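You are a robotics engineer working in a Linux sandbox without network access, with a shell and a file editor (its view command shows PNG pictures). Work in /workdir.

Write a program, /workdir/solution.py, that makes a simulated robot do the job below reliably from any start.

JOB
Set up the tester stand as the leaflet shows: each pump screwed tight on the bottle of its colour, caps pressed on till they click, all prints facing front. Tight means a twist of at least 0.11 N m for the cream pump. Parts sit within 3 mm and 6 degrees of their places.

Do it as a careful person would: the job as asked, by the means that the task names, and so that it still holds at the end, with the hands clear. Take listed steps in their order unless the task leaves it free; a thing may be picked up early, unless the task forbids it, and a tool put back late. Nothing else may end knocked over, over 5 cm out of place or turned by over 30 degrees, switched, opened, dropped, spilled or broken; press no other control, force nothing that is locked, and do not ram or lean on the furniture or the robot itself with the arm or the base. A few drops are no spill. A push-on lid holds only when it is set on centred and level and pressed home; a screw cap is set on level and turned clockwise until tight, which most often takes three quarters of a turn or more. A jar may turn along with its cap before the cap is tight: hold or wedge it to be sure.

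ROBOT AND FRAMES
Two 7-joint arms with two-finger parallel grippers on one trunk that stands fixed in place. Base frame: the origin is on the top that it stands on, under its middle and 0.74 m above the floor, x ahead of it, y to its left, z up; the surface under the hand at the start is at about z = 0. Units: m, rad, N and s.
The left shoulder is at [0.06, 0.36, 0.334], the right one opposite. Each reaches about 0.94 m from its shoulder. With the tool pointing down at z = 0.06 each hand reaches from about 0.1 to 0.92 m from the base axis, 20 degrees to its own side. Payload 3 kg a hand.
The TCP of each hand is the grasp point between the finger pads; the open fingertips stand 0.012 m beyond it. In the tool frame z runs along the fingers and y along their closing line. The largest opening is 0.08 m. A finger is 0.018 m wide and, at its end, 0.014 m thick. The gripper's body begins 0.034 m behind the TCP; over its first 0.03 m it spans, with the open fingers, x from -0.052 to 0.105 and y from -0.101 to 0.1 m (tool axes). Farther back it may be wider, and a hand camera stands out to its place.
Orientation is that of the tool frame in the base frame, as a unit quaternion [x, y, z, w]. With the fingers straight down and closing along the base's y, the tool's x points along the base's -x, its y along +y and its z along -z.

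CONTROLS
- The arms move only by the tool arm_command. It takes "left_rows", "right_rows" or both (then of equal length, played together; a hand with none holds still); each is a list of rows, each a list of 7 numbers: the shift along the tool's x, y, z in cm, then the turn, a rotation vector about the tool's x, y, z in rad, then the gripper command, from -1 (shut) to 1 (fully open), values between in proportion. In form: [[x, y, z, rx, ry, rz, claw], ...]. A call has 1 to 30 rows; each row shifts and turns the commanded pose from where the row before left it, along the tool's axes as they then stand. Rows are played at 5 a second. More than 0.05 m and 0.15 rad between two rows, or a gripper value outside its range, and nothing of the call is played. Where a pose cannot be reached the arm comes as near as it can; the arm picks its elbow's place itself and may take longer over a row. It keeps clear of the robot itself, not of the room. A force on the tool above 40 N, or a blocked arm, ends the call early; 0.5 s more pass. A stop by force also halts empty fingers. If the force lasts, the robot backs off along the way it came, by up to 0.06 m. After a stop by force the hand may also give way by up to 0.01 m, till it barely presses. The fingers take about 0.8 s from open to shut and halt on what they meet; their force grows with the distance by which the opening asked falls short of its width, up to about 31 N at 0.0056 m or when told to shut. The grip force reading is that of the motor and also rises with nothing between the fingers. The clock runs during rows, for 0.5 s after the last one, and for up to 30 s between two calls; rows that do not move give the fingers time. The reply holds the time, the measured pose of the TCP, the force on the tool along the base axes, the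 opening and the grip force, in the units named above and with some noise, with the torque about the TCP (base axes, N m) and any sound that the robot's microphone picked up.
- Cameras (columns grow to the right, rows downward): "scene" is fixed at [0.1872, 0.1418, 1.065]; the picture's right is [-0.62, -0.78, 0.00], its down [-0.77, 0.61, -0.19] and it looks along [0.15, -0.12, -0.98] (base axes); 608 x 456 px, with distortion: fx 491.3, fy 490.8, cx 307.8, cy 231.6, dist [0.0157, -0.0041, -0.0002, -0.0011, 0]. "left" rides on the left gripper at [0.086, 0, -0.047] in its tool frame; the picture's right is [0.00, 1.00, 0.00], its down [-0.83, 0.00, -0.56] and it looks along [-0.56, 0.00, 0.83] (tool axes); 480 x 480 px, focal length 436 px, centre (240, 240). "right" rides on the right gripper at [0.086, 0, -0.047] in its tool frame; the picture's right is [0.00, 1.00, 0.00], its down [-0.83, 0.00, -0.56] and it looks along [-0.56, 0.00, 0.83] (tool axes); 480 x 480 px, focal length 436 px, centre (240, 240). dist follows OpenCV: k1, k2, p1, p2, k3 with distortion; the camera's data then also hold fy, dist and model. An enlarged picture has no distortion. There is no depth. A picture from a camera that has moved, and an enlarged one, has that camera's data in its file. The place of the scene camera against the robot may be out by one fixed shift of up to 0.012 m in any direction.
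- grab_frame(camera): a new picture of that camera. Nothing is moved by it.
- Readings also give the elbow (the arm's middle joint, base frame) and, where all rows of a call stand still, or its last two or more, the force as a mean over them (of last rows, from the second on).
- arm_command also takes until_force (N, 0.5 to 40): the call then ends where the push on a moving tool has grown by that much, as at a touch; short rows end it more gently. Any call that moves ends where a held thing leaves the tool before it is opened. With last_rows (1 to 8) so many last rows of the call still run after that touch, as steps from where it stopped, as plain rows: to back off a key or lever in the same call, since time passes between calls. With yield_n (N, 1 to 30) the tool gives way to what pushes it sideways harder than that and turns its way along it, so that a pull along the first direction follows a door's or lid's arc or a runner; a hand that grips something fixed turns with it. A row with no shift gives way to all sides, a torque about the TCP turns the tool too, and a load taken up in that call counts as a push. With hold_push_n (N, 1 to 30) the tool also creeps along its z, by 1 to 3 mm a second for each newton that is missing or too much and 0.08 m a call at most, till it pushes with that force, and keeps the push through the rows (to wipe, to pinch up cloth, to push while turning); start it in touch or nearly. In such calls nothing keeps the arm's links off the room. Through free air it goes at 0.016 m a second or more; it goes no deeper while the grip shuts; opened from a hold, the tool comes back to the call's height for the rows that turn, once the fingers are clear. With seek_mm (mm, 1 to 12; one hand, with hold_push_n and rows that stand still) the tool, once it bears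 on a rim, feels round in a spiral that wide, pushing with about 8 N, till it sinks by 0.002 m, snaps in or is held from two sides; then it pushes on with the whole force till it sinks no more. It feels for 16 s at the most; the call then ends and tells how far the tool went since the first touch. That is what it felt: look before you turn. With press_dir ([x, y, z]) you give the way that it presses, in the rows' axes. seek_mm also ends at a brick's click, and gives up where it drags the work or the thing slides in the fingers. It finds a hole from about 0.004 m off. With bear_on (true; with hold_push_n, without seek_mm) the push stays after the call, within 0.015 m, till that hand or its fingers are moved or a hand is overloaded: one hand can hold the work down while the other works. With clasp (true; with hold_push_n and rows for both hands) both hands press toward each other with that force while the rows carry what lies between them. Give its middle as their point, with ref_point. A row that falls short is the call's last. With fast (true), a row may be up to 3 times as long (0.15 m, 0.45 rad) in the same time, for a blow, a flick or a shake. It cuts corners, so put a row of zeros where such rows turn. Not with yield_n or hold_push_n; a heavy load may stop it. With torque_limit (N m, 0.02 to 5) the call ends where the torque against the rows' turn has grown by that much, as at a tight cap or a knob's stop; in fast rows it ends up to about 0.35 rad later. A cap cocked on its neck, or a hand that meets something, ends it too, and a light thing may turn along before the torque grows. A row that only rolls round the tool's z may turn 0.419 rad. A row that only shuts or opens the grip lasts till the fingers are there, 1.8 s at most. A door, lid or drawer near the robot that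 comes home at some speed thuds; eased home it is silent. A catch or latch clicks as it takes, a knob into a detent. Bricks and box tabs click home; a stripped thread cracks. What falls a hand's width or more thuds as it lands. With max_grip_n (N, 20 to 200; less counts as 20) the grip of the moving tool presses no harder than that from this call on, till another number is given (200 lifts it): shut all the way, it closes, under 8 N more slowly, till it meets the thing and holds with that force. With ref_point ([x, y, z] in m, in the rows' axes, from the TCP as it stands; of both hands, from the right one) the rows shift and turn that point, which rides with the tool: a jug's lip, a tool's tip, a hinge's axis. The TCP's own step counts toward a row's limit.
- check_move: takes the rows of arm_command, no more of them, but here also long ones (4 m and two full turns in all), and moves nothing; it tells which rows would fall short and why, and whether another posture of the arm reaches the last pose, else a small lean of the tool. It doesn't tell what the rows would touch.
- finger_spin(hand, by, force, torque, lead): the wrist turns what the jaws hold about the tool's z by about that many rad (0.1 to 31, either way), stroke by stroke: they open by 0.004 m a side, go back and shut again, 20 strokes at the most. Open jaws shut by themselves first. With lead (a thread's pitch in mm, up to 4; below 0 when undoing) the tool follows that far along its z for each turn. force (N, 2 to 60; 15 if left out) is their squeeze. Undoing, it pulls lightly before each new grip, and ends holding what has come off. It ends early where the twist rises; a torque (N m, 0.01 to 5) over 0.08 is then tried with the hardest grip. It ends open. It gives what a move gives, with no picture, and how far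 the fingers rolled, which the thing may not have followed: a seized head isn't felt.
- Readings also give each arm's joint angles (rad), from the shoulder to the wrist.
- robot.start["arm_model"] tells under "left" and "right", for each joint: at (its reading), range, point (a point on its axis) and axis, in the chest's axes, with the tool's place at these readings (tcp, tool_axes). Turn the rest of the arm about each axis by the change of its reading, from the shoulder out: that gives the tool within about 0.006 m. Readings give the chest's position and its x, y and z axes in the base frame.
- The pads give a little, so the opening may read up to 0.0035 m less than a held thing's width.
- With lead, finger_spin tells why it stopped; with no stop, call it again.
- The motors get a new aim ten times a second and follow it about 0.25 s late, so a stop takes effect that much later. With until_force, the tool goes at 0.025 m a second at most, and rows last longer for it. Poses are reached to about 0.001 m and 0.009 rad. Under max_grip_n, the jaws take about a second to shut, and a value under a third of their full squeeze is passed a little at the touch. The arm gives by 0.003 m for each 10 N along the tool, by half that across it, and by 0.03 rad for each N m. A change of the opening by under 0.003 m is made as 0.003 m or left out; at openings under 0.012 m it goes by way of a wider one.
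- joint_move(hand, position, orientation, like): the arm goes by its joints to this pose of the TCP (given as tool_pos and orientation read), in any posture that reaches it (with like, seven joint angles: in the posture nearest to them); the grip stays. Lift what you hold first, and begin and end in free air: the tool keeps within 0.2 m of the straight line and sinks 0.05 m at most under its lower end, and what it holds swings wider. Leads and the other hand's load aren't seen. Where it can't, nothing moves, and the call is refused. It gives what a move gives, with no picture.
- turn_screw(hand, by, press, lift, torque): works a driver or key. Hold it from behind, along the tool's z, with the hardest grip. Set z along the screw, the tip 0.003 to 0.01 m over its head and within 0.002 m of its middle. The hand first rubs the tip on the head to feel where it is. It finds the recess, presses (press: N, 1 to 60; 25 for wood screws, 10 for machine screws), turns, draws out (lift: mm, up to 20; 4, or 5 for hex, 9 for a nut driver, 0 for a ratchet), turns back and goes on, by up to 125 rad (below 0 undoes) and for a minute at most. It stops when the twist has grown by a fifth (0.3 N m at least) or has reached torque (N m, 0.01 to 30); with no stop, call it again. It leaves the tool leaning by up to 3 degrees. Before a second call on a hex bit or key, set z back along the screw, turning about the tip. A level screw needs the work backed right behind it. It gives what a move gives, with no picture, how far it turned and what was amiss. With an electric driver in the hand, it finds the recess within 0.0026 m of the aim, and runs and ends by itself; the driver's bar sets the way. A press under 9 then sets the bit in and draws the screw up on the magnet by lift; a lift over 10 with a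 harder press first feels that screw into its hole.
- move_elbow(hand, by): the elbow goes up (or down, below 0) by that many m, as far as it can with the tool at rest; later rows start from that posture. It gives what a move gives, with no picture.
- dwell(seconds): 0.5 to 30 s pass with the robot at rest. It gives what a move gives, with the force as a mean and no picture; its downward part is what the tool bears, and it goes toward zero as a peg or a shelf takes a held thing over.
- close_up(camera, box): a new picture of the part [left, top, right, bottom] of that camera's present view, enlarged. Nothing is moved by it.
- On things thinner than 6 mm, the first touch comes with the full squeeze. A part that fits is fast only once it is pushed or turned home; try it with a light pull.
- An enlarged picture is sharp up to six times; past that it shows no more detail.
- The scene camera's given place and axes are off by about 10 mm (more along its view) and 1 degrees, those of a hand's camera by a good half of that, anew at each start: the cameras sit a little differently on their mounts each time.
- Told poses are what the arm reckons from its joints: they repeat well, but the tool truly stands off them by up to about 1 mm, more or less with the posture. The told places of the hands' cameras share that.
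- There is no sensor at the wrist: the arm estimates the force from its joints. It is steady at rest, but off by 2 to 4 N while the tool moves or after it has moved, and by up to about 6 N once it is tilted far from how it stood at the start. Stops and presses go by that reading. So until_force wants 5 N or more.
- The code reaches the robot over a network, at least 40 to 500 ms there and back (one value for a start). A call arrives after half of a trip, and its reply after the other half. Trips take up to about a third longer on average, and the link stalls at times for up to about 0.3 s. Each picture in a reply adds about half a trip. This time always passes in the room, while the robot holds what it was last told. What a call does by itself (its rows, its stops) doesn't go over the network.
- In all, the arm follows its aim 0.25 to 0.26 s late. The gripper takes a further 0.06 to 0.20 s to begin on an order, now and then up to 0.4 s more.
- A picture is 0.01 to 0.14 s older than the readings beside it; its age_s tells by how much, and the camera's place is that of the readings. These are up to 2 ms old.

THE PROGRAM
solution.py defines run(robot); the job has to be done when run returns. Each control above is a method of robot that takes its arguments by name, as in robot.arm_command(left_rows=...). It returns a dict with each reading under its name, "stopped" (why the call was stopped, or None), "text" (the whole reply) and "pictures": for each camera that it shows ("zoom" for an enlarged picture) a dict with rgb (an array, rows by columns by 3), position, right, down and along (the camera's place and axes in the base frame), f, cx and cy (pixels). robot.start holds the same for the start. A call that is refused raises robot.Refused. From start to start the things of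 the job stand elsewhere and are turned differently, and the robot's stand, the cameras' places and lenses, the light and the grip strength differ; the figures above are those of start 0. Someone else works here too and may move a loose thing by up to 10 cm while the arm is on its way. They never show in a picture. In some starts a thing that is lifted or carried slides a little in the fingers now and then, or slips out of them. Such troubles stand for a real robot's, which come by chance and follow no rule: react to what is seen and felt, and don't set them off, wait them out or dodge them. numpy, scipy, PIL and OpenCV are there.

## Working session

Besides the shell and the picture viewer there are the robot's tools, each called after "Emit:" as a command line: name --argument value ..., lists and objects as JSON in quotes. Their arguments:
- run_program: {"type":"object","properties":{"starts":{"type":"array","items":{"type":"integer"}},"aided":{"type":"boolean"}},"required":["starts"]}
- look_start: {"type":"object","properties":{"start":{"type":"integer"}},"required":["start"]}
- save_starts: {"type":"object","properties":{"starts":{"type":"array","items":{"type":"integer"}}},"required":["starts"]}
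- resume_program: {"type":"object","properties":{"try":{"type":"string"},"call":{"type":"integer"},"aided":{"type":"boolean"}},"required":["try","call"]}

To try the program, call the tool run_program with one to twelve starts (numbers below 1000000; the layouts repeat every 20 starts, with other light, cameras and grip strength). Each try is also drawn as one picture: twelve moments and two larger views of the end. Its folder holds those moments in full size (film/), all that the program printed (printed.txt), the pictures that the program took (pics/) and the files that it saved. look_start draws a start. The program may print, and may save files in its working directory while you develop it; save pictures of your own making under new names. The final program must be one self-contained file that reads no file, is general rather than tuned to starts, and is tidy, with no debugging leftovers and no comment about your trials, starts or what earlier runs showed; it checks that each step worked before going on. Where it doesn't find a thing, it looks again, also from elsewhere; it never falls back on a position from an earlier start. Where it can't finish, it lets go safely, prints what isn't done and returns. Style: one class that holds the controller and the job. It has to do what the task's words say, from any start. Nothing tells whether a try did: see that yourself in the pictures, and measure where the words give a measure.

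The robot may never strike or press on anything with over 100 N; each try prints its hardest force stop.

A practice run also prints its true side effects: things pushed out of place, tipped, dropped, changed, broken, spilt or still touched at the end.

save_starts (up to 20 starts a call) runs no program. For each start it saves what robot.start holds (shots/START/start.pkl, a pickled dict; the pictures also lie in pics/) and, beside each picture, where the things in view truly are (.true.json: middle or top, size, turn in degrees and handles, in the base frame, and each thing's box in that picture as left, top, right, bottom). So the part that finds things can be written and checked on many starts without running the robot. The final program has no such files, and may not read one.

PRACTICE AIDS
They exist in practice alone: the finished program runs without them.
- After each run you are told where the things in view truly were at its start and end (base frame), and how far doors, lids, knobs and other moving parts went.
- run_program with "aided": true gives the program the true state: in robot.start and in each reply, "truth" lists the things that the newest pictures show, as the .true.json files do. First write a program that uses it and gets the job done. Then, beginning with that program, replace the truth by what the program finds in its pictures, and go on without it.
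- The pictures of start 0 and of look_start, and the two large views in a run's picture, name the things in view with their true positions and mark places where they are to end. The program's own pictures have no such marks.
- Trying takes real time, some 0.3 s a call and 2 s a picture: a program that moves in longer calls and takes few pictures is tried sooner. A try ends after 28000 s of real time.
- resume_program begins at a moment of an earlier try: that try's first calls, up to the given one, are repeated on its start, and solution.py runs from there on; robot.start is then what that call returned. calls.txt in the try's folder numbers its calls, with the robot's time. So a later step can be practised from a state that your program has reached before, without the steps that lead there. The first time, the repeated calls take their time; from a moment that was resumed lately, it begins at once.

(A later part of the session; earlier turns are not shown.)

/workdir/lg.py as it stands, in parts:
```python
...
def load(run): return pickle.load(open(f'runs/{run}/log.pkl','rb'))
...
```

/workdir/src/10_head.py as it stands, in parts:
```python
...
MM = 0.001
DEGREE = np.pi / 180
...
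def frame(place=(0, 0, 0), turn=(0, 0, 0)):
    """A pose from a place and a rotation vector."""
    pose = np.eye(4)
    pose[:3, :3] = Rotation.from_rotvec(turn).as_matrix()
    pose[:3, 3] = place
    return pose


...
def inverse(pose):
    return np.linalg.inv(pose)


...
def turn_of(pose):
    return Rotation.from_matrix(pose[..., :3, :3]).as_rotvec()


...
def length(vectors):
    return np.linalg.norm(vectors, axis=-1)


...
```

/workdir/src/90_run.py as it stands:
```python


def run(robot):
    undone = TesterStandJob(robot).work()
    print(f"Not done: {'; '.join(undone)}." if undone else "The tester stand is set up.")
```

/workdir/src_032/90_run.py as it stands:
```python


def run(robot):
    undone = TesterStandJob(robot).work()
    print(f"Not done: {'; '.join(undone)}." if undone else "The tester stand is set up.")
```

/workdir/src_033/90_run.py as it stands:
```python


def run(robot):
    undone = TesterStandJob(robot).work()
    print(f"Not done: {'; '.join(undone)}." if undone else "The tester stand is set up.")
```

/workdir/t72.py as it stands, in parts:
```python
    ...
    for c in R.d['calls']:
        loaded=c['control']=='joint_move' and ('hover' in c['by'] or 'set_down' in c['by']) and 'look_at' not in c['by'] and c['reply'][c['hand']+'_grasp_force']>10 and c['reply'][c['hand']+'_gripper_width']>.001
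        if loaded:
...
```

```bash
cd /workdir && cat > t91.py <<'E'
from ld import *
def T(r,h): return frame(r[h+'_tool_pos'],Rotation.from_quat(r[h+'_orientation']).as_rotvec())
run=sys.argv[1]; rng=[tuple(map(int,a.split('-'))) for a in sys.argv[2:]]
C=[c for c in pickle.load(open(f'runs/{run}/log.pkl','rb'))['calls'] if c['by']!='REFUSED']
for a,c in zip(C,C[1:]):
    if not any(lo<=c['n']<=hi for lo,hi in rng): continue
    h=c['hand']; P=T(a['reply'],h); P0=P.copy(); r=c['reply']
    for w in c['k'].get(h+'_rows',()): P=P@frame(np.array(w[:3])/100,w[3:6])
    Q=T(r,h)
    print(c['n'],h[0],c['by'][:18],(Q[:3,3]/MM).round(1),'err',((Q-P)[:3,3]/MM).round(1) if c['control']=='arm_command' else '',(turn_of(Q@inverse(P))/DEGREE).round(1) if c['control']=='arm_command' else '','F',r[h+'_contact_force'],'w',r[h+'_gripper_width'],'q',np.round(r[h+'_joint angles'],1),(r['stopped'] or '')[:18],r.get('heard') or '')
E
python t91.py 034_start2114 220-225 319-325 490-500 718-721; python t91.py 034_start2110 201-206 454-461
```

```text
220 r glide<hover<set_in [363.6  -0.3 190.9] err [-0.2  0.3 -0.1] [ 0.  -0.1  0. ] F [-0.9, -0.9, 0.7] w 0.027 q [ 1.1  0.1 -0.3  2.3  0.4  1.1 -2.5]  
222 r glide<settle<hover [364.9  -0.9 190.9] err [-0.2 -0.1 -0.1] [-0.   0.4  0.1] F [-1.2, -0.1, 0.8] w 0.027 q [ 1.1  0.1 -0.3  2.3  0.4  1.1 -2.5]  
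223 r glide<set_in<insta [366.5  -1.  130.9] err [ 1.5 -0.2 -0.1] [ 0.1 -0.2 -0.1] F [-0.9, -0.4, 0.3] w 0.027 q [ 1.   0.3 -0.2  2.3  0.5  0.9 -2.6]  
224 r glide<set_in<insta [366.4  -0.5 124.1] err [-0.2  0.5  7.2] [-0.1  0.1  0.1] F [-1.4, -1.0, 1.6] w 0.027 q [ 1.   0.3 -0.2  2.3  0.5  0.9 -2.6] stopped in row 6 ( 
225 r set_in<install<att [367.6   2.2 123.5] err [ 1.2  2.7 -0.6] [-0.1  0.2  1. ] F [-0.8, -3.5, 8.2] w 0.027 q [ 1.   0.3 -0.2  2.3  0.5  0.9 -2.6]  
319 r glide<hover<set_in [362.4 -84.1 191. ] err [ 0.6  0.4 -0. ] [ 0.4 -0.2  0.4] F [0.1, -0.7, -0.4] w 0.027 q [ 0.1 -0.1  0.6  2.5  0.3  0.9 -2.7]  
321 r glide<settle<hover [362.6 -84.  191.1] err [0.5 0.5 0.1] [-0.2  0.2 -0.2] F [-0.4, -0.3, 0.3] w 0.027 q [ 0.1 -0.1  0.6  2.5  0.3  0.9 -2.7]  
322 r glide<settle<hover [361.8 -84.8 190.8] err [-0.3 -0.3 -0.2] [-0.1 -0.3 -0.1] F [-0.4, -1.4, 0.4] w 0.027 q [ 0.1 -0.1  0.6  2.5  0.3  0.9 -2.7]  
323 r glide<set_in<insta [361.  -84.9 131.9] err [-1.  -0.4  0.9] [0.2 0.1 0. ] F [-0.5, -0.4, 0.9] w 0.027 q [ 0.1  0.1  0.6  2.6  0.2  0.7 -2.6]  
324 r glide<set_in<insta [361.1 -85.  124.1] err [ 0.1 -0.2  6.2] [-0.  -0.1 -0. ] F [-0.2, -0.7, 0.5] w 0.027 q [ 0.1  0.1  0.6  2.6  0.2  0.7 -2.6] stopped in row 6 ( 
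325 r set_in<install<att [358.9 -85.1 123.4] err [-2.2 -0.1 -0.7] [ 0.  -0.8 -0. ] F [2.4, -0.7, 8.1] w 0.0266 q [ 0.1  0.1  0.6  2.6  0.2  0.7 -2.6]  
490 l glide<hover<set_in [358.9   0.1 161. ] err [-0.9  0.1 -0.6] [ 0.1  0.1 -0.2] F [-0.4, 1.8, -0.8] w 0.0266 q [ 0.2  0.1  0.7  2.5 -0.1  0.6 -2.4]  
492 l glide<settle<hover [360.2   0.2 162.2] err [0.8 0.2 0.6] [ 0.1  0.1 -0.1] F [-1.0, 1.9, -0.4] w 0.0266 q [ 0.2  0.1  0.7  2.5 -0.1  0.6 -2.4]  
493 l glide<settle<hover [359.1   0.2 162.2] err [-0.3  0.2  0.6] [-0.5  0.  -0.1] F [-0.4, 2.6, -1.2] w 0.0266 q [ 0.2  0.1  0.7  2.5 -0.1  0.6 -2.4]  
494 l glide<settle<hover [359.3  -0.8 161.2] err [-0.1 -0.8 -0.4] [ 0.2 -0.5 -0.2] F [-0.6, 2.3, -0.2] w 0.0266 q [ 0.2  0.1  0.7  2.5 -0.1  0.6 -2.4]  
495 l glide<set_in<insta [359.7  -0.2 133.4] err [ 0.3 -0.2  0.4] [0.1 0.2 0.4] F [-2.4, 1.1, 1.1] w 0.0266 q [ 0.2  0.2  0.6  2.5 -0.2  0.5 -2.3] stopped in row 16  
496 l set_fingers<let_go [359.9  -1.4 135.1] err [ 0.2 -1.2  1.7] [ 0.1 -0.2 -0.1] F [-1.6, -0.3, 2.9] w 0.0604 q [ 0.2  0.2  0.6  2.5 -0.2  0.5 -2.3]  
497 l let_go<install<att [359.9  -1.4 135.1] err [0. 0. 0.] [ 0. -0. -0.] F [-1.6, -0.4, 2.7] w 0.0604 q [ 0.2  0.2  0.6  2.5 -0.2  0.5 -2.3]  
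498 l glide<let_go<insta [359.4   1.1 171.9] err [-0.3  1.3 -1.5] [ 0. -0.  0.] F [-0.7, 0.4, -0.9] w 0.0604 q [ 0.2  0.   0.7  2.5 -0.   0.6 -2.4]  thud
500 l glide<let_go<insta [359.6  -0.1 212.7] err [-0.1  0.1 -0.7] [-0.  -0.1 -0. ] F [-0.8, 0.8, -1.4] w 0.0604 q [ 0.2 -0.1  0.7  2.5  0.1  0.7 -2.5]  
720 l glide<set_in<insta [420.2  29.5 201. ] err [ 0.2 -0.5 26.1] [ 0.2  0.2 -0.1] F [-0.4, 0.9, -0.7] w 0.0042 q [ 2.4 -0.6 -1.6  2.4 -0.8  0.9 -0.3] stopped in row 8 ( 
721 l set_in<install<att [418.6  38.9 185.4] err [ -1.6   9.4 -15.6] [-1.1 -0.5  1.1] F [-1.4, -4.8, 8.9] w 0.0042 q [ 2.4 -0.6 -1.6  2.4 -0.8  0.9 -0.3]  
201 l glide<hover<set_in [365.7 183.4 192.5] err [ 0.2 -0.2  0.4] [-0.2 -0.3 -0.1] F [-1.0, 1.4, 0.3] w 0.0266 q [ 0.4 -0.1  0.1  2.5  0.1  1.1 -3. ]  
203 l glide<settle<hover [364.4 183.9 192.5] err [ 0.3 -0.1  0.4] [ 0.2 -0.1 -0.1] F [-0.1, 1.1, -0.5] w 0.0266 q [ 0.4 -0.1  0.1  2.5  0.1  1.1 -3. ]  
204 l glide<set_in<insta [362.5 185.  132.6] err [-1.7  1.  -1.2] [-0.   0.3 -0.1] F [1.3, 0.5, 1.1] w 0.0266 q [ 2.1 -0.3 -1.7  2.6 -0.3  1.  -2.7]  
205 l glide<set_in<insta [362.8 184.7 124.8] err [ 0.4 -0.3  7.9] [ 0. -0. -0.] F [1.2, 0.9, 1.1] w 0.0266 q [ 2.2 -0.4 -1.8  2.6 -0.3  1.  -2.7] stopped in row 6 ( 
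206 l set_in<install<att [359.2 186.  123.5] err [-3.6  1.3 -1.3] [-0.3 -0.7  0.2] F [4.2, -3.1, 7.6] w 0.0266 q [ 2.2 -0.4 -1.7  2.6 -0.4  1.  -2.7]  
454 l glide<hover<set_in [358.  185.3 161.6] err [-0.1 -0.9  0.1] [-0.1 -0.2 -0.1] F [0.1, 1.4, 0.1] w 0.0266 q [ 0.6 -0.3 -0.1  2.9 -0.1  0.5 -0.1]  
456 l glide<set_in<insta [357.9 185.6 133.3] err [-0.3 -0.1  0.4] [0.3 0.3 0.5] F [0.3, 1.9, 0.7] w 0.0266 q [ 0.6 -0.2 -0.1  2.9 -0.   0.4 -0.1]  
457 l set_fingers<let_go [358.4 187.3 133. ] err [ 0.5  1.7 -0.3] [0.  0.1 0.1] F [3.7, 5.5, -0.1] w 0.0599 q [ 0.6 -0.2 -0.1  2.9 -0.   0.4 -0.1]  
458 l let_go<install<att [358.4 187.3 133. ] err [0. 0. 0.] [ 0. -0.  0.] F [3.6, 5.5, -0.2] w 0.0599 q [ 0.6 -0.2 -0.1  2.9 -0.   0.4 -0.1]  
459 l glide<let_go<insta [357.  184.1 173.6] err [-0.9 -1.5  0.3] [-0.  0. -0.] F [1.4, 2.8, -2.1] w 0.0607 q [ 0.6 -0.3 -0.1  2.9 -0.1  0.6 -0.1]  
461 l glide<let_go<insta [357.4 185.5 212.9] err [-0.5 -0.1 -0.4] [-0.  0. -0.] F [1.6, 0.5, -1.4] w 0.0607 q [ 0.6 -0.4 -0.1  2.8 -0.1  0.7 -0.1]  
```

```bash
cd /workdir; cat rv.py; python rv.py 034_start2114 3 0.9 94 95 96; cp pics/a.png pics/b.png; python rv.py 034_start2110 3 0.9 92 93 94 108 109 110; python - <<'E'
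import cv2,numpy as np
cv2.imwrite('/workdir/pics/a.png',np.vstack([cv2.imread('/workdir/pics/b.png'),cv2.imread('/workdir/pics/a.png')]))
E
```

```text
# rv.py RUN ncols scale idx..   (overlay = the state just after that picture was used)
from ld import *
R=Replay(sys.argv[1])
if len(sys.argv)<3: print(R.index()); sys.exit()
ims=[]; idx=[int(i)%len(R.log) for i in sys.argv[4:]]
for i in idx:
    v=R.view(i); nxt=R.log[i+1]['state'] if i+1<len(R.log) else R.d['end']
    held=[a.load for a in R.j.arms.values() if a.load]; R.restore(nxt)
    for a in R.j.arms.values():
        if a.load and a.load in held: a.load.pose=R.j.tool(a)@inverse(a.grasp)
        elif a.load: a.load.pose=R.log[i]['state']['things'][a.load.name][0]
    ims.append(show(R.j,v))
lg.mont(ims,'pics/a.png',int(sys.argv[2]),float(sys.argv[3]),[f"{i} n{R.log[i]['n']} {R.log[i]['by']}" for i in idx])
```

View /workdir/pics/a.png

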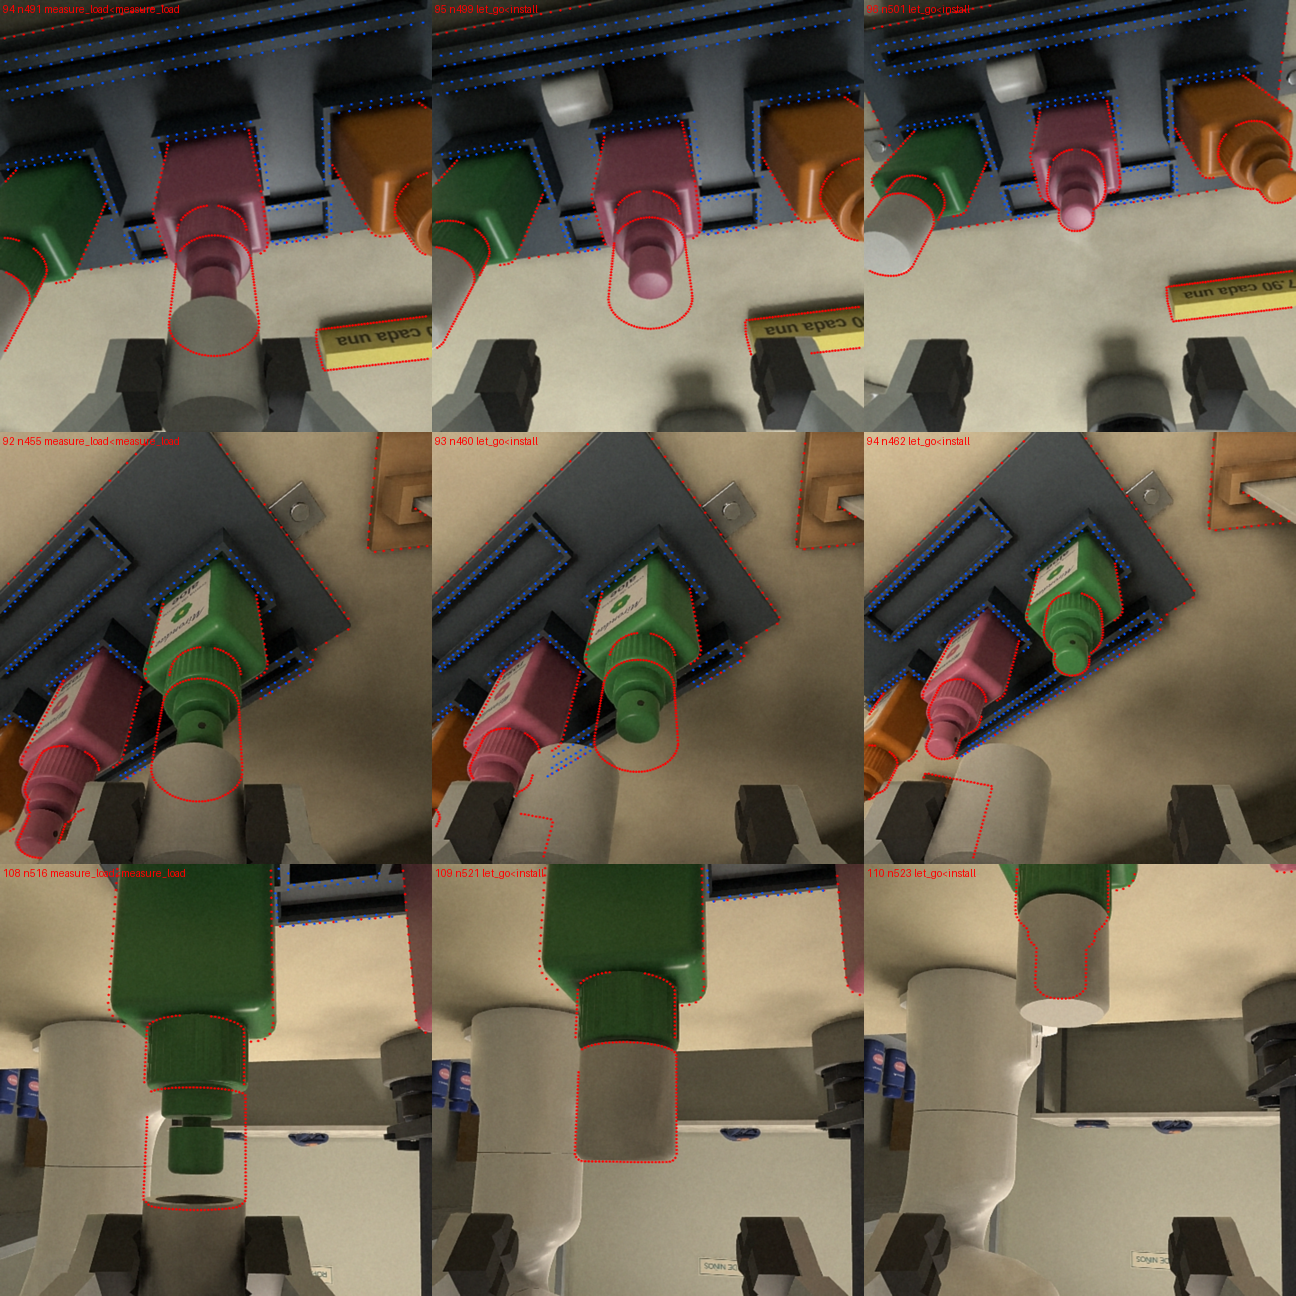

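```bash
cd /workdir && cat > t92.py <<'E'
from ld import *
for f in sorted(glob.glob('runs/0[123]*/log.pkl')):
    d=pickle.load(open(f,'rb'))
    if not isinstance(d,dict) or 'calls' not in d: continue
    C=[c for c in d['calls'] if c['by']!='REFUSED']; out=[]
    for k,c in enumerate(C):
        if c['by'].startswith('set_fingers<let_go<install'):
            h=c['hand']; name,g,_=d['log'][c['p']-1]['state']['arms'][h]
            if not name or 'cap' not in name: continue
            a,b=C[k-1]['reply'],C[k+1]['reply']; dp=length(np.subtract(b[h+'_tool_pos'],a[h+'_tool_pos']))/MM; dF=length(np.subtract(b[h+'_contact_force'],a[h+'_contact_force']))
            m=max(i for i in range(k) if C[i]['by'].startswith('set_fingers<grip'))
            out.append(f"{np.arccos(-g[2,2])/DEGREE:.0f}°w{C[m]['reply'][h+'_gripper_width']/MM:.1f},{a[h+'_gripper_width']/MM:.1f}"+(f" d{dp:.1f}F{dF:.0f}" if dp>.8 or dF>3 else '')); gf=a[h+'_grasp_force']
    if out: print(f.split('/')[1],f'{gf:.0f}N',' | '.join(out))
E
python t92.py
```

```text
017_start13 35N 0°w27.0,27.0 d0.1F5 | 0°w27.0,27.0 d0.1F6
017_start17 41N 0°w26.9,26.9 | 0°w26.5,26.5 d0.1F6 | 15°w26.5,26.5 d0.8F2
017_start18 25N 13°w27.0,27.0 d1.2F3
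017_start4 36N 0°w26.7,26.7 | 0°w27.0,27.0 | 0°w27.0,27.0
017_start5 39N 0°w26.9,26.9 d0.0F5 | 0°w26.2,26.2 | 0°w26.2,26.2
017_start9 26N 0°w27.0,27.0 d0.2F6 | 0°w27.0,27.0 d0.4F6 | 0°w27.0,27.0 d0.1F6
021_start1008 34N 0°w26.5,26.5 | 0°w27.0,27.0 d0.1F5 | 0°w26.7,26.7 d0.2F5
021_start1009 40N 0°w26.9,26.9 | nan°w26.9,26.9 | 0°w26.4,26.3
021_start1011 44N 0°w26.8,26.8 d2.2F3 | nan°w26.6,26.6 | 0°w26.8,26.8 d0.1F5
021_start1016 33N 0°w27.0,27.0
021_start1019 41N nan°w27.0,27.0 | 15°w26.6,26.6 d1.6F5 | nan°w26.2,26.2
024_start1007 29N 0°w26.9,26.9 d0.2F7 | 0°w26.6,26.6 | 0°w26.9,26.9 d2.4F2
024_start1010 26N 0°w26.0,26.0 | 0°w27.0,27.0 | 0°w26.5,26.5 d0.2F5
024_start1013 42N 0°w27.1,27.1 | 45°w26.2,25.7 d0.2F8 | 0°w26.8,26.8 d0.1F4
024_start1015 35N 0°w26.9,26.9 | 0°w26.9,26.9 | 15°w26.9,26.9 d0.1F5
024_start1016 32N 22°w26.7,26.6 | 0°w26.7,26.7 | nan°w27.0,27.0 d0.2F6
024_start1017 28N 15°w26.9,26.9 | 15°w26.4,26.4 d0.1F5 | 16°w26.9,26.9
024_start1018 31N 15°w27.0,27.0 d1.3F3 | 0°w27.0,27.0 | 0°w26.4,26.4
027_start2020 26N 0°w26.9,26.9 | 0°w26.9,26.9
027_start2022 26N nan°w26.7,26.7 | nan°w26.7,26.7 d3.6F2 | 0°w27.0,27.0
027_start2024 29N 0°w26.2,26.2 | nan°w26.9,26.9 d1.3F4 | 0°w26.9,26.9
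027_start2025 30N 0°w26.5,26.1 d0.8F1 | 15°w26.5,26.5 | 0°w26.9,26.9
027_start2026 44N 0°w26.5,26.5 | 0°w26.9,26.9 d1.0F2 | 15°w26.9,26.9
027_start2028 33N 0°w26.4,26.4 | 0°w26.4,26.4 d0.3F3 | 0°w26.4,26.4 d1.1F1
027_start2031 42N 0°w26.6,26.6 d1.2F1 | 0°w26.0,26.0 | 0°w26.3,26.0 d1.2F2
027_start2034 36N 0°w26.2,26.2 | 0°w26.6,26.6 | 0°w27.0,27.0
030_start2042 27N 15°w26.8,26.8
032_start2060 29N 0°w27.0,27.0 | 0°w26.5,26.5 | 0°w27.0,27.0
032_start2061 41N 0°w27.0,27.0 | 0°w26.8,26.8 | 0°w26.8,26.8
032_start2069 42N 0°w26.4,26.4 | 0°w26.7,26.7 d1.3F3 | 0°w26.4,26.4
032_start2079 31N 15°w27.2,26.8 d1.0F3 | nan°w26.4,26.4 | 0°w26.4,26.0 d0.4F8
033_start2081 31N 0°w26.4,26.4
033_start2082 27N 0°w26.1,26.1 | 0°w27.1,27.1 d0.9F2 | 65°w25.7,25.7
033_start2084 26N nan°w27.0,27.0 | nan°w27.0,27.0 d1.2F4 | 45°w26.2,26.2
033_start2090 44N 0°w26.9,26.9 | 44°w26.2,25.9 d0.9F1
033_start2095 45N 0°w26.4,26.2 | 13°w26.5,26.5 d1.1F4
033_start2097 27N 55°w25.8,25.8
034_start2100 34N 0°w26.5,26.5 | 0°w27.0,27.0 | 15°w26.5,26.5
034_start2101 37N 0°w26.5,26.5 | 2°w26.0,26.0 | 13°w26.8,26.8 d1.3F5
034_start2103 36N 0°w26.9,26.9 | 0°w26.7,26.7 | 0°w26.9,26.9 d1.2F1
034_start2104 35N 0°w26.2,26.2 | 0°w26.2,26.2 | 0°w26.6,26.6
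034_start2106 28N 0°w26.9,26.9 | 0°w26.9,26.9 | 0°w26.9,26.9 d0.9F3
034_start2107 39N nan°w26.9,26.9 | 0°w26.2,26.0 | 0°w26.9,26.9 d0.9F3
034_start2110 43N 1°w26.6,26.6 d1.8F5 | 45°w26.3,26.3 | 0°w26.3,26.3 | 0°w26.6,26.3
034_start2111 44N 0°w26.1,26.1 | nan°w26.5,26.5 d1.1F1 | 0°w26.8,26.6
034_start2113 40N 0°w26.9,26.9 | nan°w27.0,27.0 d0.9F3 | 0°w26.6,26.6 d1.0F4
034_start2114 42N 0°w26.6,26.2 | 0°w26.6,26.6 d2.1F2 | 45°w26.2,26.2 d1.0F2 | 0°w26.2,26.2
034_start2117 37N 0°w26.6,26.3 | 15°w26.6,26.6 d1.1F4 | 15°w26.6,26.6
034_start2118 32N 0°w26.5,26.5 | 15°w26.9,26.9 | 15°w26.9,26.9 d0.1F4/workdir/t92.py:12: RuntimeWarning: invalid value encountered in arccos
  out.append(f"{np.arccos(-g[2,2])/DEGREE:.0f}°w{C[m]['reply'][h+'_gripper_width']/MM:.1f},{a[h+'_gripper_width']/MM:.1f}"+(f" d{dp:.1f}F{dF:.0f}" if dp>.8 or dF>3 else '')); gf=a[h+'_grasp_force']
```

```bash
cd /workdir && cat mkres.py; cat r_drag.py | head -30; grep -n "take cap 1" runs/034_start2114/notes.txt | cut -c1-80; awk '$1>=428 && $1<=442' runs/034_start2114/moves.txt | cut -c1-120; python rv.py 034_start2114 | tr ' ' '\n' | sed -n 85,89p
```

```text
# mkres.py RUN PICINDEX|end tail.py : builds solution.py with the job's state at that picture baked in
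import pickle,sys,base64,zlib,subprocess
run,i,tail=sys.argv[1:4]
d=pickle.load(open(f'runs/{run}/log.pkl','rb')); st=d['end'] if i=='end' else d['log'][int(i)]['state']
start={k:v for k,v in d['start'].items() if k not in('truth','text')}
blob=base64.b64encode(zlib.compress(pickle.dumps((start,st)))).decode()
open('res_tmp.py','w').write(f'''
def revive(robot):
    import base64, zlib
    start, st = pickle.loads(zlib.decompress(base64.b64decode("{blob}")))
    spy = Spy(robot); spy.start = start; j = spy.job = Dev(spy)
    j.mount = dict(st['mount']); j.table_colour = dict(st['table'])
    for k, (p, stage, votes, seen) in st['things'].items():
        t = j.things[k]; t.pose, t.stage, t.votes, t.last_seen = p, stage, votes, seen
    j.furnish(); j.floor = 0.0
    j.call("dwell", seconds=0.5)
    for h, (l, g, o) in st['arms'].items():
        a = j.arms[h]; a.load, a.grasp, a.opening, a.firm_grasp, a.held_width = j.things[l] if l else None, g, o, g, j.width(a)
    return j
''')
subprocess.run(['./build.sh','dev.py','res_tmp.py',tail])
def run(robot):
    j = revive(robot)
    def truth(name):
        j.snapshot(arm.hand); print([(t["centre"], t["yaw"], t["tilt"]) for t in j.truth if t["name"] == name and length(np.array(t["centre"]) - top) < .15], j.readings[f"{arm.hand}_contact_force"], j.tool(arm)[:3, 3])
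    try:
        th = j.things["pink bottle"]; top = j.middle(th) * [1, 1, 0] + 0.044 * UP; plans = []
        for arm, yaw, pitch in product(j.arms.values(), range(0, 360, 15), (0, 15, -15, 30, -30)):
            pose = shift(*top) @ pointing(yaw * DEGREE, pitch * DEGREE) @ shift(-0.007 * np.sign(pitch), 0, -tip_depth(0))
            line = np.array([shift(z=z) @ pose for z in np.linspace(0.15, 0, 9)])
            gap = j.hand_gaps(line, j.hand_balls(0), [th])[0]
            f = gap > 0.003 and j.best_posture(arm, line[::2], j.hand_balls(0), [th], j.parking(j.other(arm)))
            if f: plans.append((f[0] + abs(pitch) / 10, arm, f[1], pose, pitch, gap))
        _, arm, q, pose, pitch, gap = min(plans, key=lambda p: p[0]); print(arm.hand, pitch, gap)
        j.take_turn(arm, q); j.set_fingers(arm, 0.0); j.glide(arm, shift(z=0.02) @ pose); truth("hand cream bottle")
        j.glide(arm, shift(z=-0.004) @ pose, 0.002, touch=6); truth("hand cream bottle")
        way = -j.things["rest"].pose[:3, 1] * np.sign(j.things["rest"].pose[:3, 1] @ (j.things["rest"].pose[:3, 3] - top))
        for k in range(3):
            R = j.tool(arm)[:3, :3]
            r = j.play(arm, [np.append(way @ R * 0.005, np.zeros(3))] * 5, hold_push_n=6, press_dir=(-R[2]).tolist()); print(r["stopped"]); truth("hand cream bottle")
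        j.rise(arm, 0.08); truth("hand cream bottle")
    except Exception:
        traceback.print_exc(file=sys.stdout)
56:[428 1110s p85]    take cap 1 left up [ 0. -0.  1.] grasp [ 0.  0. 20.] [ 0. 
429 1120s p85 l joint swing<travel<take_turn<take<take<fetch<instal [0.3402, -0.1897, 0.155] F [-0.5, 0.9, -1.1] w 0.042
430 1121s p85 l arm_c set_fingers<take<take<fetch<install<attempt<a [0.3403, -0.1896, 0.1551] F [-0.4, 0.9, -1.2] w 0.04
432 1124s p86 l arm_c glide<take<take<fetch<install<attempt<attempt [0.3419, -0.1907, 0.0533] F [-1.5, 0.7, -0.9] w 0.04
434 1126s p87 l arm_c glide<settle<take<take<fetch<install<attempt< [0.3413, -0.1911, 0.0546] F [-0.1, -0.1, -1.8] w 0.0
435 1127s p87 l arm_c glide<settle<take<take<fetch<install<attempt< [0.3411, -0.1911, 0.0535] F [0.1, 0.1, -1.6] w 0.049
436 1128s p87 l arm_c glide<settle<take<take<fetch<install<attempt< [0.3422, -0.1901, 0.0545] F [0.8, 0.7, -0.6] w 0.049
437 1130s p87 l arm_c glide<blocked<grip<take<take<fetch<install<at [0.342, -0.1912, 0.0199] F [-0.3, 0.4, -1.0] w 0.049
438 1132s p87 l arm_c set_fingers<grip<take<take<fetch<install<atte [0.3415, -0.1914, 0.0201] F [-0.2, 0.8, -0.7] w 0.02
439 1135s p87 l arm_c glide<blocked<lift<take<take<fetch<install<at [0.3414, -0.1908, 0.0502] F [-1.0, 0.8, -1.6] w 0.02
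440 1136s p87 l arm_c glide<lift<take<take<fetch<install<attempt<at [0.3426, -0.1917, 0.1303] F [-0.7, 1.6, -2.5] w 0.02
441 1141s p87 l joint swing<travel<take_turn<hover<set_in<install<a [0.3483, -0.1234, 0.1853] F [-0.3, 0.7, -0.6] w 0.02
442 1143s p87 l joint swing<travel<take_turn<hover<set_in<install<a [0.3592, 0.0848, 0.2108] F [-0.3, 0.3, -0.5] w 0.026
84:428l:let_go<tighten
85:431l:take<take
86:433l:take<take
87:444l:measure_load<measure_load
88:446l:measure_load<measure_load
```

```bash
cd /workdir && ls src && wc -l src/* && cat build.sh && cat ed.py && grep -n "    def " src/*.py | awk -F: '{print $1":"$2":"$3}' | sed 's/src\///' | cut -c1-150
```

```text
10_head.py
20_robot.py
30_vision.py
40_job.py
50_steps.py
90_run.py
   293 src/10_head.py
   487 src/20_robot.py
   578 src/30_vision.py
   488 src/40_job.py
   246 src/50_steps.py
     5 src/90_run.py
  2097 total
#!/bin/bash
# build.sh [dev tail]
cd /workdir; cat src/[1-8]*.py > solution.py
if [ -n "$1" ]; then cat "$@" >> solution.py; else cat src/90_run.py >> solution.py; fi
python -m py_compile solution.py
def sub(name, old, new, count=1):
    p='/workdir/src/'+name; s=open(p).read()
    assert s.count(old)==count, (name, s.count(old), old[:60]); open(p,'w').write(s.replace(old,new))
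def between(name, a, b, new):
    p='/workdir/src/'+name; s=open(p).read(); i=s.index(a); k=s.index(b,i) if b else len(s)
    open(p,'w').write(s[:i]+new+s[k:])
H,R,V,J,S='10_head.py','20_robot.py','30_vision.py','40_job.py','50_steps.py'
20_robot.py:14:    def __init__(self, robot)
20_robot.py:36:    def add_thing(self, name, kind, colour)
20_robot.py:42:    def model_arm(self, hand)
20_robot.py:72:    def link_poses(arm, postures)
20_robot.py:82:    def tool_at(self, arm, postures)
20_robot.py:86:    def postures_for(arm, pose)
20_robot.py:114:    def hand_balls(opening, load=None, grasp=None)
20_robot.py:127:    def arm_balls(self, arm, postures, carried)
20_robot.py:135:    def carried_by(self, arm)
20_robot.py:138:    def other(self, arm)
20_robot.py:143:    def room_gaps(self, centres, radii, skip=(), floor=-1.0, within=0.06)
20_robot.py:162:    def hand_gaps(self, poses, carried, skip=())
20_robot.py:170:    def clearance(self, arm, postures, carried, skip=(), partner=None)
20_robot.py:194:    def call(self, control, **arguments)
20_robot.py:212:    def lose(self, thing)
20_robot.py:218:    def tool(self, arm)
20_robot.py:222:    def posture(self, arm)
20_robot.py:225:    def width(self, arm)
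20_robot.py:228:    def play(self, arm, steps, **options)
20_robot.py:238:    def steps_to(self, arm, pose, stride)
20_robot.py:245:    def glide(self, arm, pose, stride=0.02, touch=None)
20_robot.py:251:    def blocked(self, arm, pose, force=7)
20_robot.py:262:    def settle(self, arm, pose, point=np.zeros(3))
20_robot.py:272:    def set_fingers(self, arm, opening)
20_robot.py:276:    def rise(self, arm, height)
20_robot.py:281:    def strain(self, arm, postures)
20_robot.py:289:    def best_posture(self, arm, poses, carried, skip=(), partner=None, extra=None)
20_robot.py:321:    def passable(self, arm, ends, margin)
20_robot.py:327:        def lean(postures)
20_robot.py:331:        def test(postures)
20_robot.py:338:    def advance(arm, start, goal, passable)
20_robot.py:349:    def waypoints(self, arm, start, goal, scatter)
20_robot.py:368:    def way_out(self, arm, end, passable)
20_robot.py:382:    def effort(self, arm, path)
20_robot.py:389:    def shortened(self, arm, path, passable)
20_robot.py:407:    def route(self, arm, goal)
20_robot.py:434:    def swing(self, arm, goal, depth=0)
20_robot.py:456:    def travel(self, arm, goal)
20_robot.py:471:    def parking(self, arm)
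20_robot.py:482:    def take_turn(self, arm, posture)
30_vision.py:4:    def view_of(self, picture, camera)
30_vision.py:17:    def snapshot(self, camera)
30_vision.py:26:    def robot_depths(self, view)
30_vision.py:38:    def eye(self, view)
30_vision.py:41:    def project(self, view, points)
30_vision.py:50:    def point_at(self, view, pixels, height)
30_vision.py:59:    def sample(image, pixels)
30_vision.py:67:    def chroma(rgb)
30_vision.py:74:    def balance(self, views)
30_vision.py:90:    def mask(self, view, colour)
30_vision.py:109:    def share(self, view, colour, pixels)
30_vision.py:112:    def tone(self, view, pixels)
30_vision.py:119:    def behind(eye, points, boxes, grow)
30_vision.py:128:    def visible(self, view, points, thing)
30_vision.py:142:    def in_front(self, view, pose, hull)
30_vision.py:150:    def outline(self, view, thing, pose, coloured=False)
30_vision.py:184:    def inner_lines(self, view, thing, pose)
30_vision.py:196:    def crossings(pixels, normals, steps)
30_vision.py:201:    def colour_steps(self, view, colour, pixels, normals, reach)
30_vision.py:212:    def sharp_edges(self, view, pixels, normals, reach)
30_vision.py:225:    def edge_errors(self, view, thing, pose, reach)
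30_vision.py:247:    def fit(self, thing, views, pose, freedom, reaches, origin=None, calibrate=False)
30_vision.py:290:    def snugness(self, thing, views, pose, slack=0.0)
30_vision.py:298:    def refit(self, thing, views, freedom=(0.002, 0.002, 1e-6, 1e-6, 1e-6, 0.004))
30_vision.py:305:    def support(self, thing, views, pose, slack=0.002)
30_vision.py:325:    def blobs(self, thing, view, height)
30_vision.py:344:    def guesses(self, thing, views, level)
30_vision.py:366:    def credit(self, thing, views, pose, slack=0.002)
30_vision.py:371:    def merit(self, thing, views, pose)
30_vision.py:375:    def refined(self, thing, views, pose, freedom=NEAR)
30_vision.py:383:    def has_room(self, thing, pose)
30_vision.py:389:    def best_views(self, thing, views, pose)
30_vision.py:393:    def locate(self, thing, views)
30_vision.py:415:    def confirm(self, thing, views)
30_vision.py:429:    def read_mark(self, thing, views)
30_vision.py:438:    def certainty(thing)
30_vision.py:441:    def mark_shows(self, thing, view, pose)
30_vision.py:468:    def viewpoint(self, arms, target, distance, headings=None, leans=(0, 20, 34), thing=None)
30_vision.py:489:    def look_at(self, target, distance, arms=None, **options)
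30_vision.py:499:    def find_stand(self)
30_vision.py:520:    def furnish(self)
30_vision.py:532:    def calibrate(self, arm)
30_vision.py:558:    def missing(self)
30_vision.py:561:    def take_stock(self, views)
30_vision.py:567:    def survey(self, views=())
40_job.py:4:    def middle(self, thing)
40_job.py:7:    def gone(self, thing, views)
40_job.py:11:    def search(self, thing, views=())
40_job.py:31:    def inspect(self, thing)
40_job.py:51:    def grip_width(thing, grasp)
40_job.py:55:    def across(thing)
40_job.py:60:    def grasps(self, thing, goal)
40_job.py:86:    def rough_grasps(self, thing)
40_job.py:113:    def carrying_height(self, thing, tool, loaded, over=STRAIGHT)
40_job.py:121:    def access(self, arm, thing, pose, grasp, spare, skip=(), taking=False)
40_job.py:155:    def way_in(self, thing, seat, base, arm, grasp)
40_job.py:158:    def plan(self, thing, onward, goal=UP)
40_job.py:178:    def rough_plan(self, thing, onward)
40_job.py:191:    def take(self, thing, arm, grasp, way)
40_job.py:209:    def grip(self, arm, thing, pose, grasp)
40_job.py:227:    def lift(self, arm, way)
40_job.py:236:    def side_view(self, arm)
40_job.py:246:    def measure_slide(self, arm, views)
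40_job.py:261:    def measure_load(self, arm, base)
40_job.py:280:    def hover(self, arm, seat, base)
40_job.py:303:    def set_in(self, arm, seat, base)
40_job.py:315:    def let_go(self, arm, way)
40_job.py:325:    def set_down(self, arm, way)
40_job.py:337:    def imagining(self, poses)
40_job.py:348:    def free_room(self, thing, poses)
40_job.py:358:    def free_spots(self, thing, rest)
40_job.py:368:    def quarter_turns(self, thing)
40_job.py:379:    def plan_move(self, thing, goal, onward, later, rough)
40_job.py:386:        def leads_on(index)
40_job.py:391:        def way_down(arm, grasp)
40_job.py:404:    def drag_ways(self, thing)
40_job.py:416:    def plan_drag(self, thing)
40_job.py:446:    def drag(self, thing, arm, posture, poses)
40_job.py:464:    def relocate(self, thing, onward, later)
40_job.py:479:    def fetch(self, thing, onward)
50_steps.py:5:    def first_rest(thing)
50_steps.py:10:    def in_place(thing, pose, tilt=1.8)
50_steps.py:17:    def check_seat(self, thing, views, seat)
50_steps.py:34:    def straighten(self, card)
50_steps.py:49:    def install(self, thing, base, entry=np.eye(4))
50_steps.py:63:    def plan_press(self, cap)
50_steps.py:76:    def press_home(self, cap)
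50_steps.py:95:    def plan_strokes(self, pump)
50_steps.py:107:            def lack(postures)
50_steps.py:119:    def tighten(self, pump)
50_steps.py:144:    def prepare(self, stand)
50_steps.py:151:    def free_block(self, stand)
50_steps.py:166:    def review(self)
50_steps.py:174:    def steps(self)
50_steps.py:179:        def step(aim, name, stage, action, *details)
50_steps.py:199:    def back_out(self)
50_steps.py:207:    def put_back(self, keep=None)
50_steps.py:213:    def attempt(self, step)
50_steps.py:225:    def withdraw(self)
50_steps.py:237:    def work(self)
```

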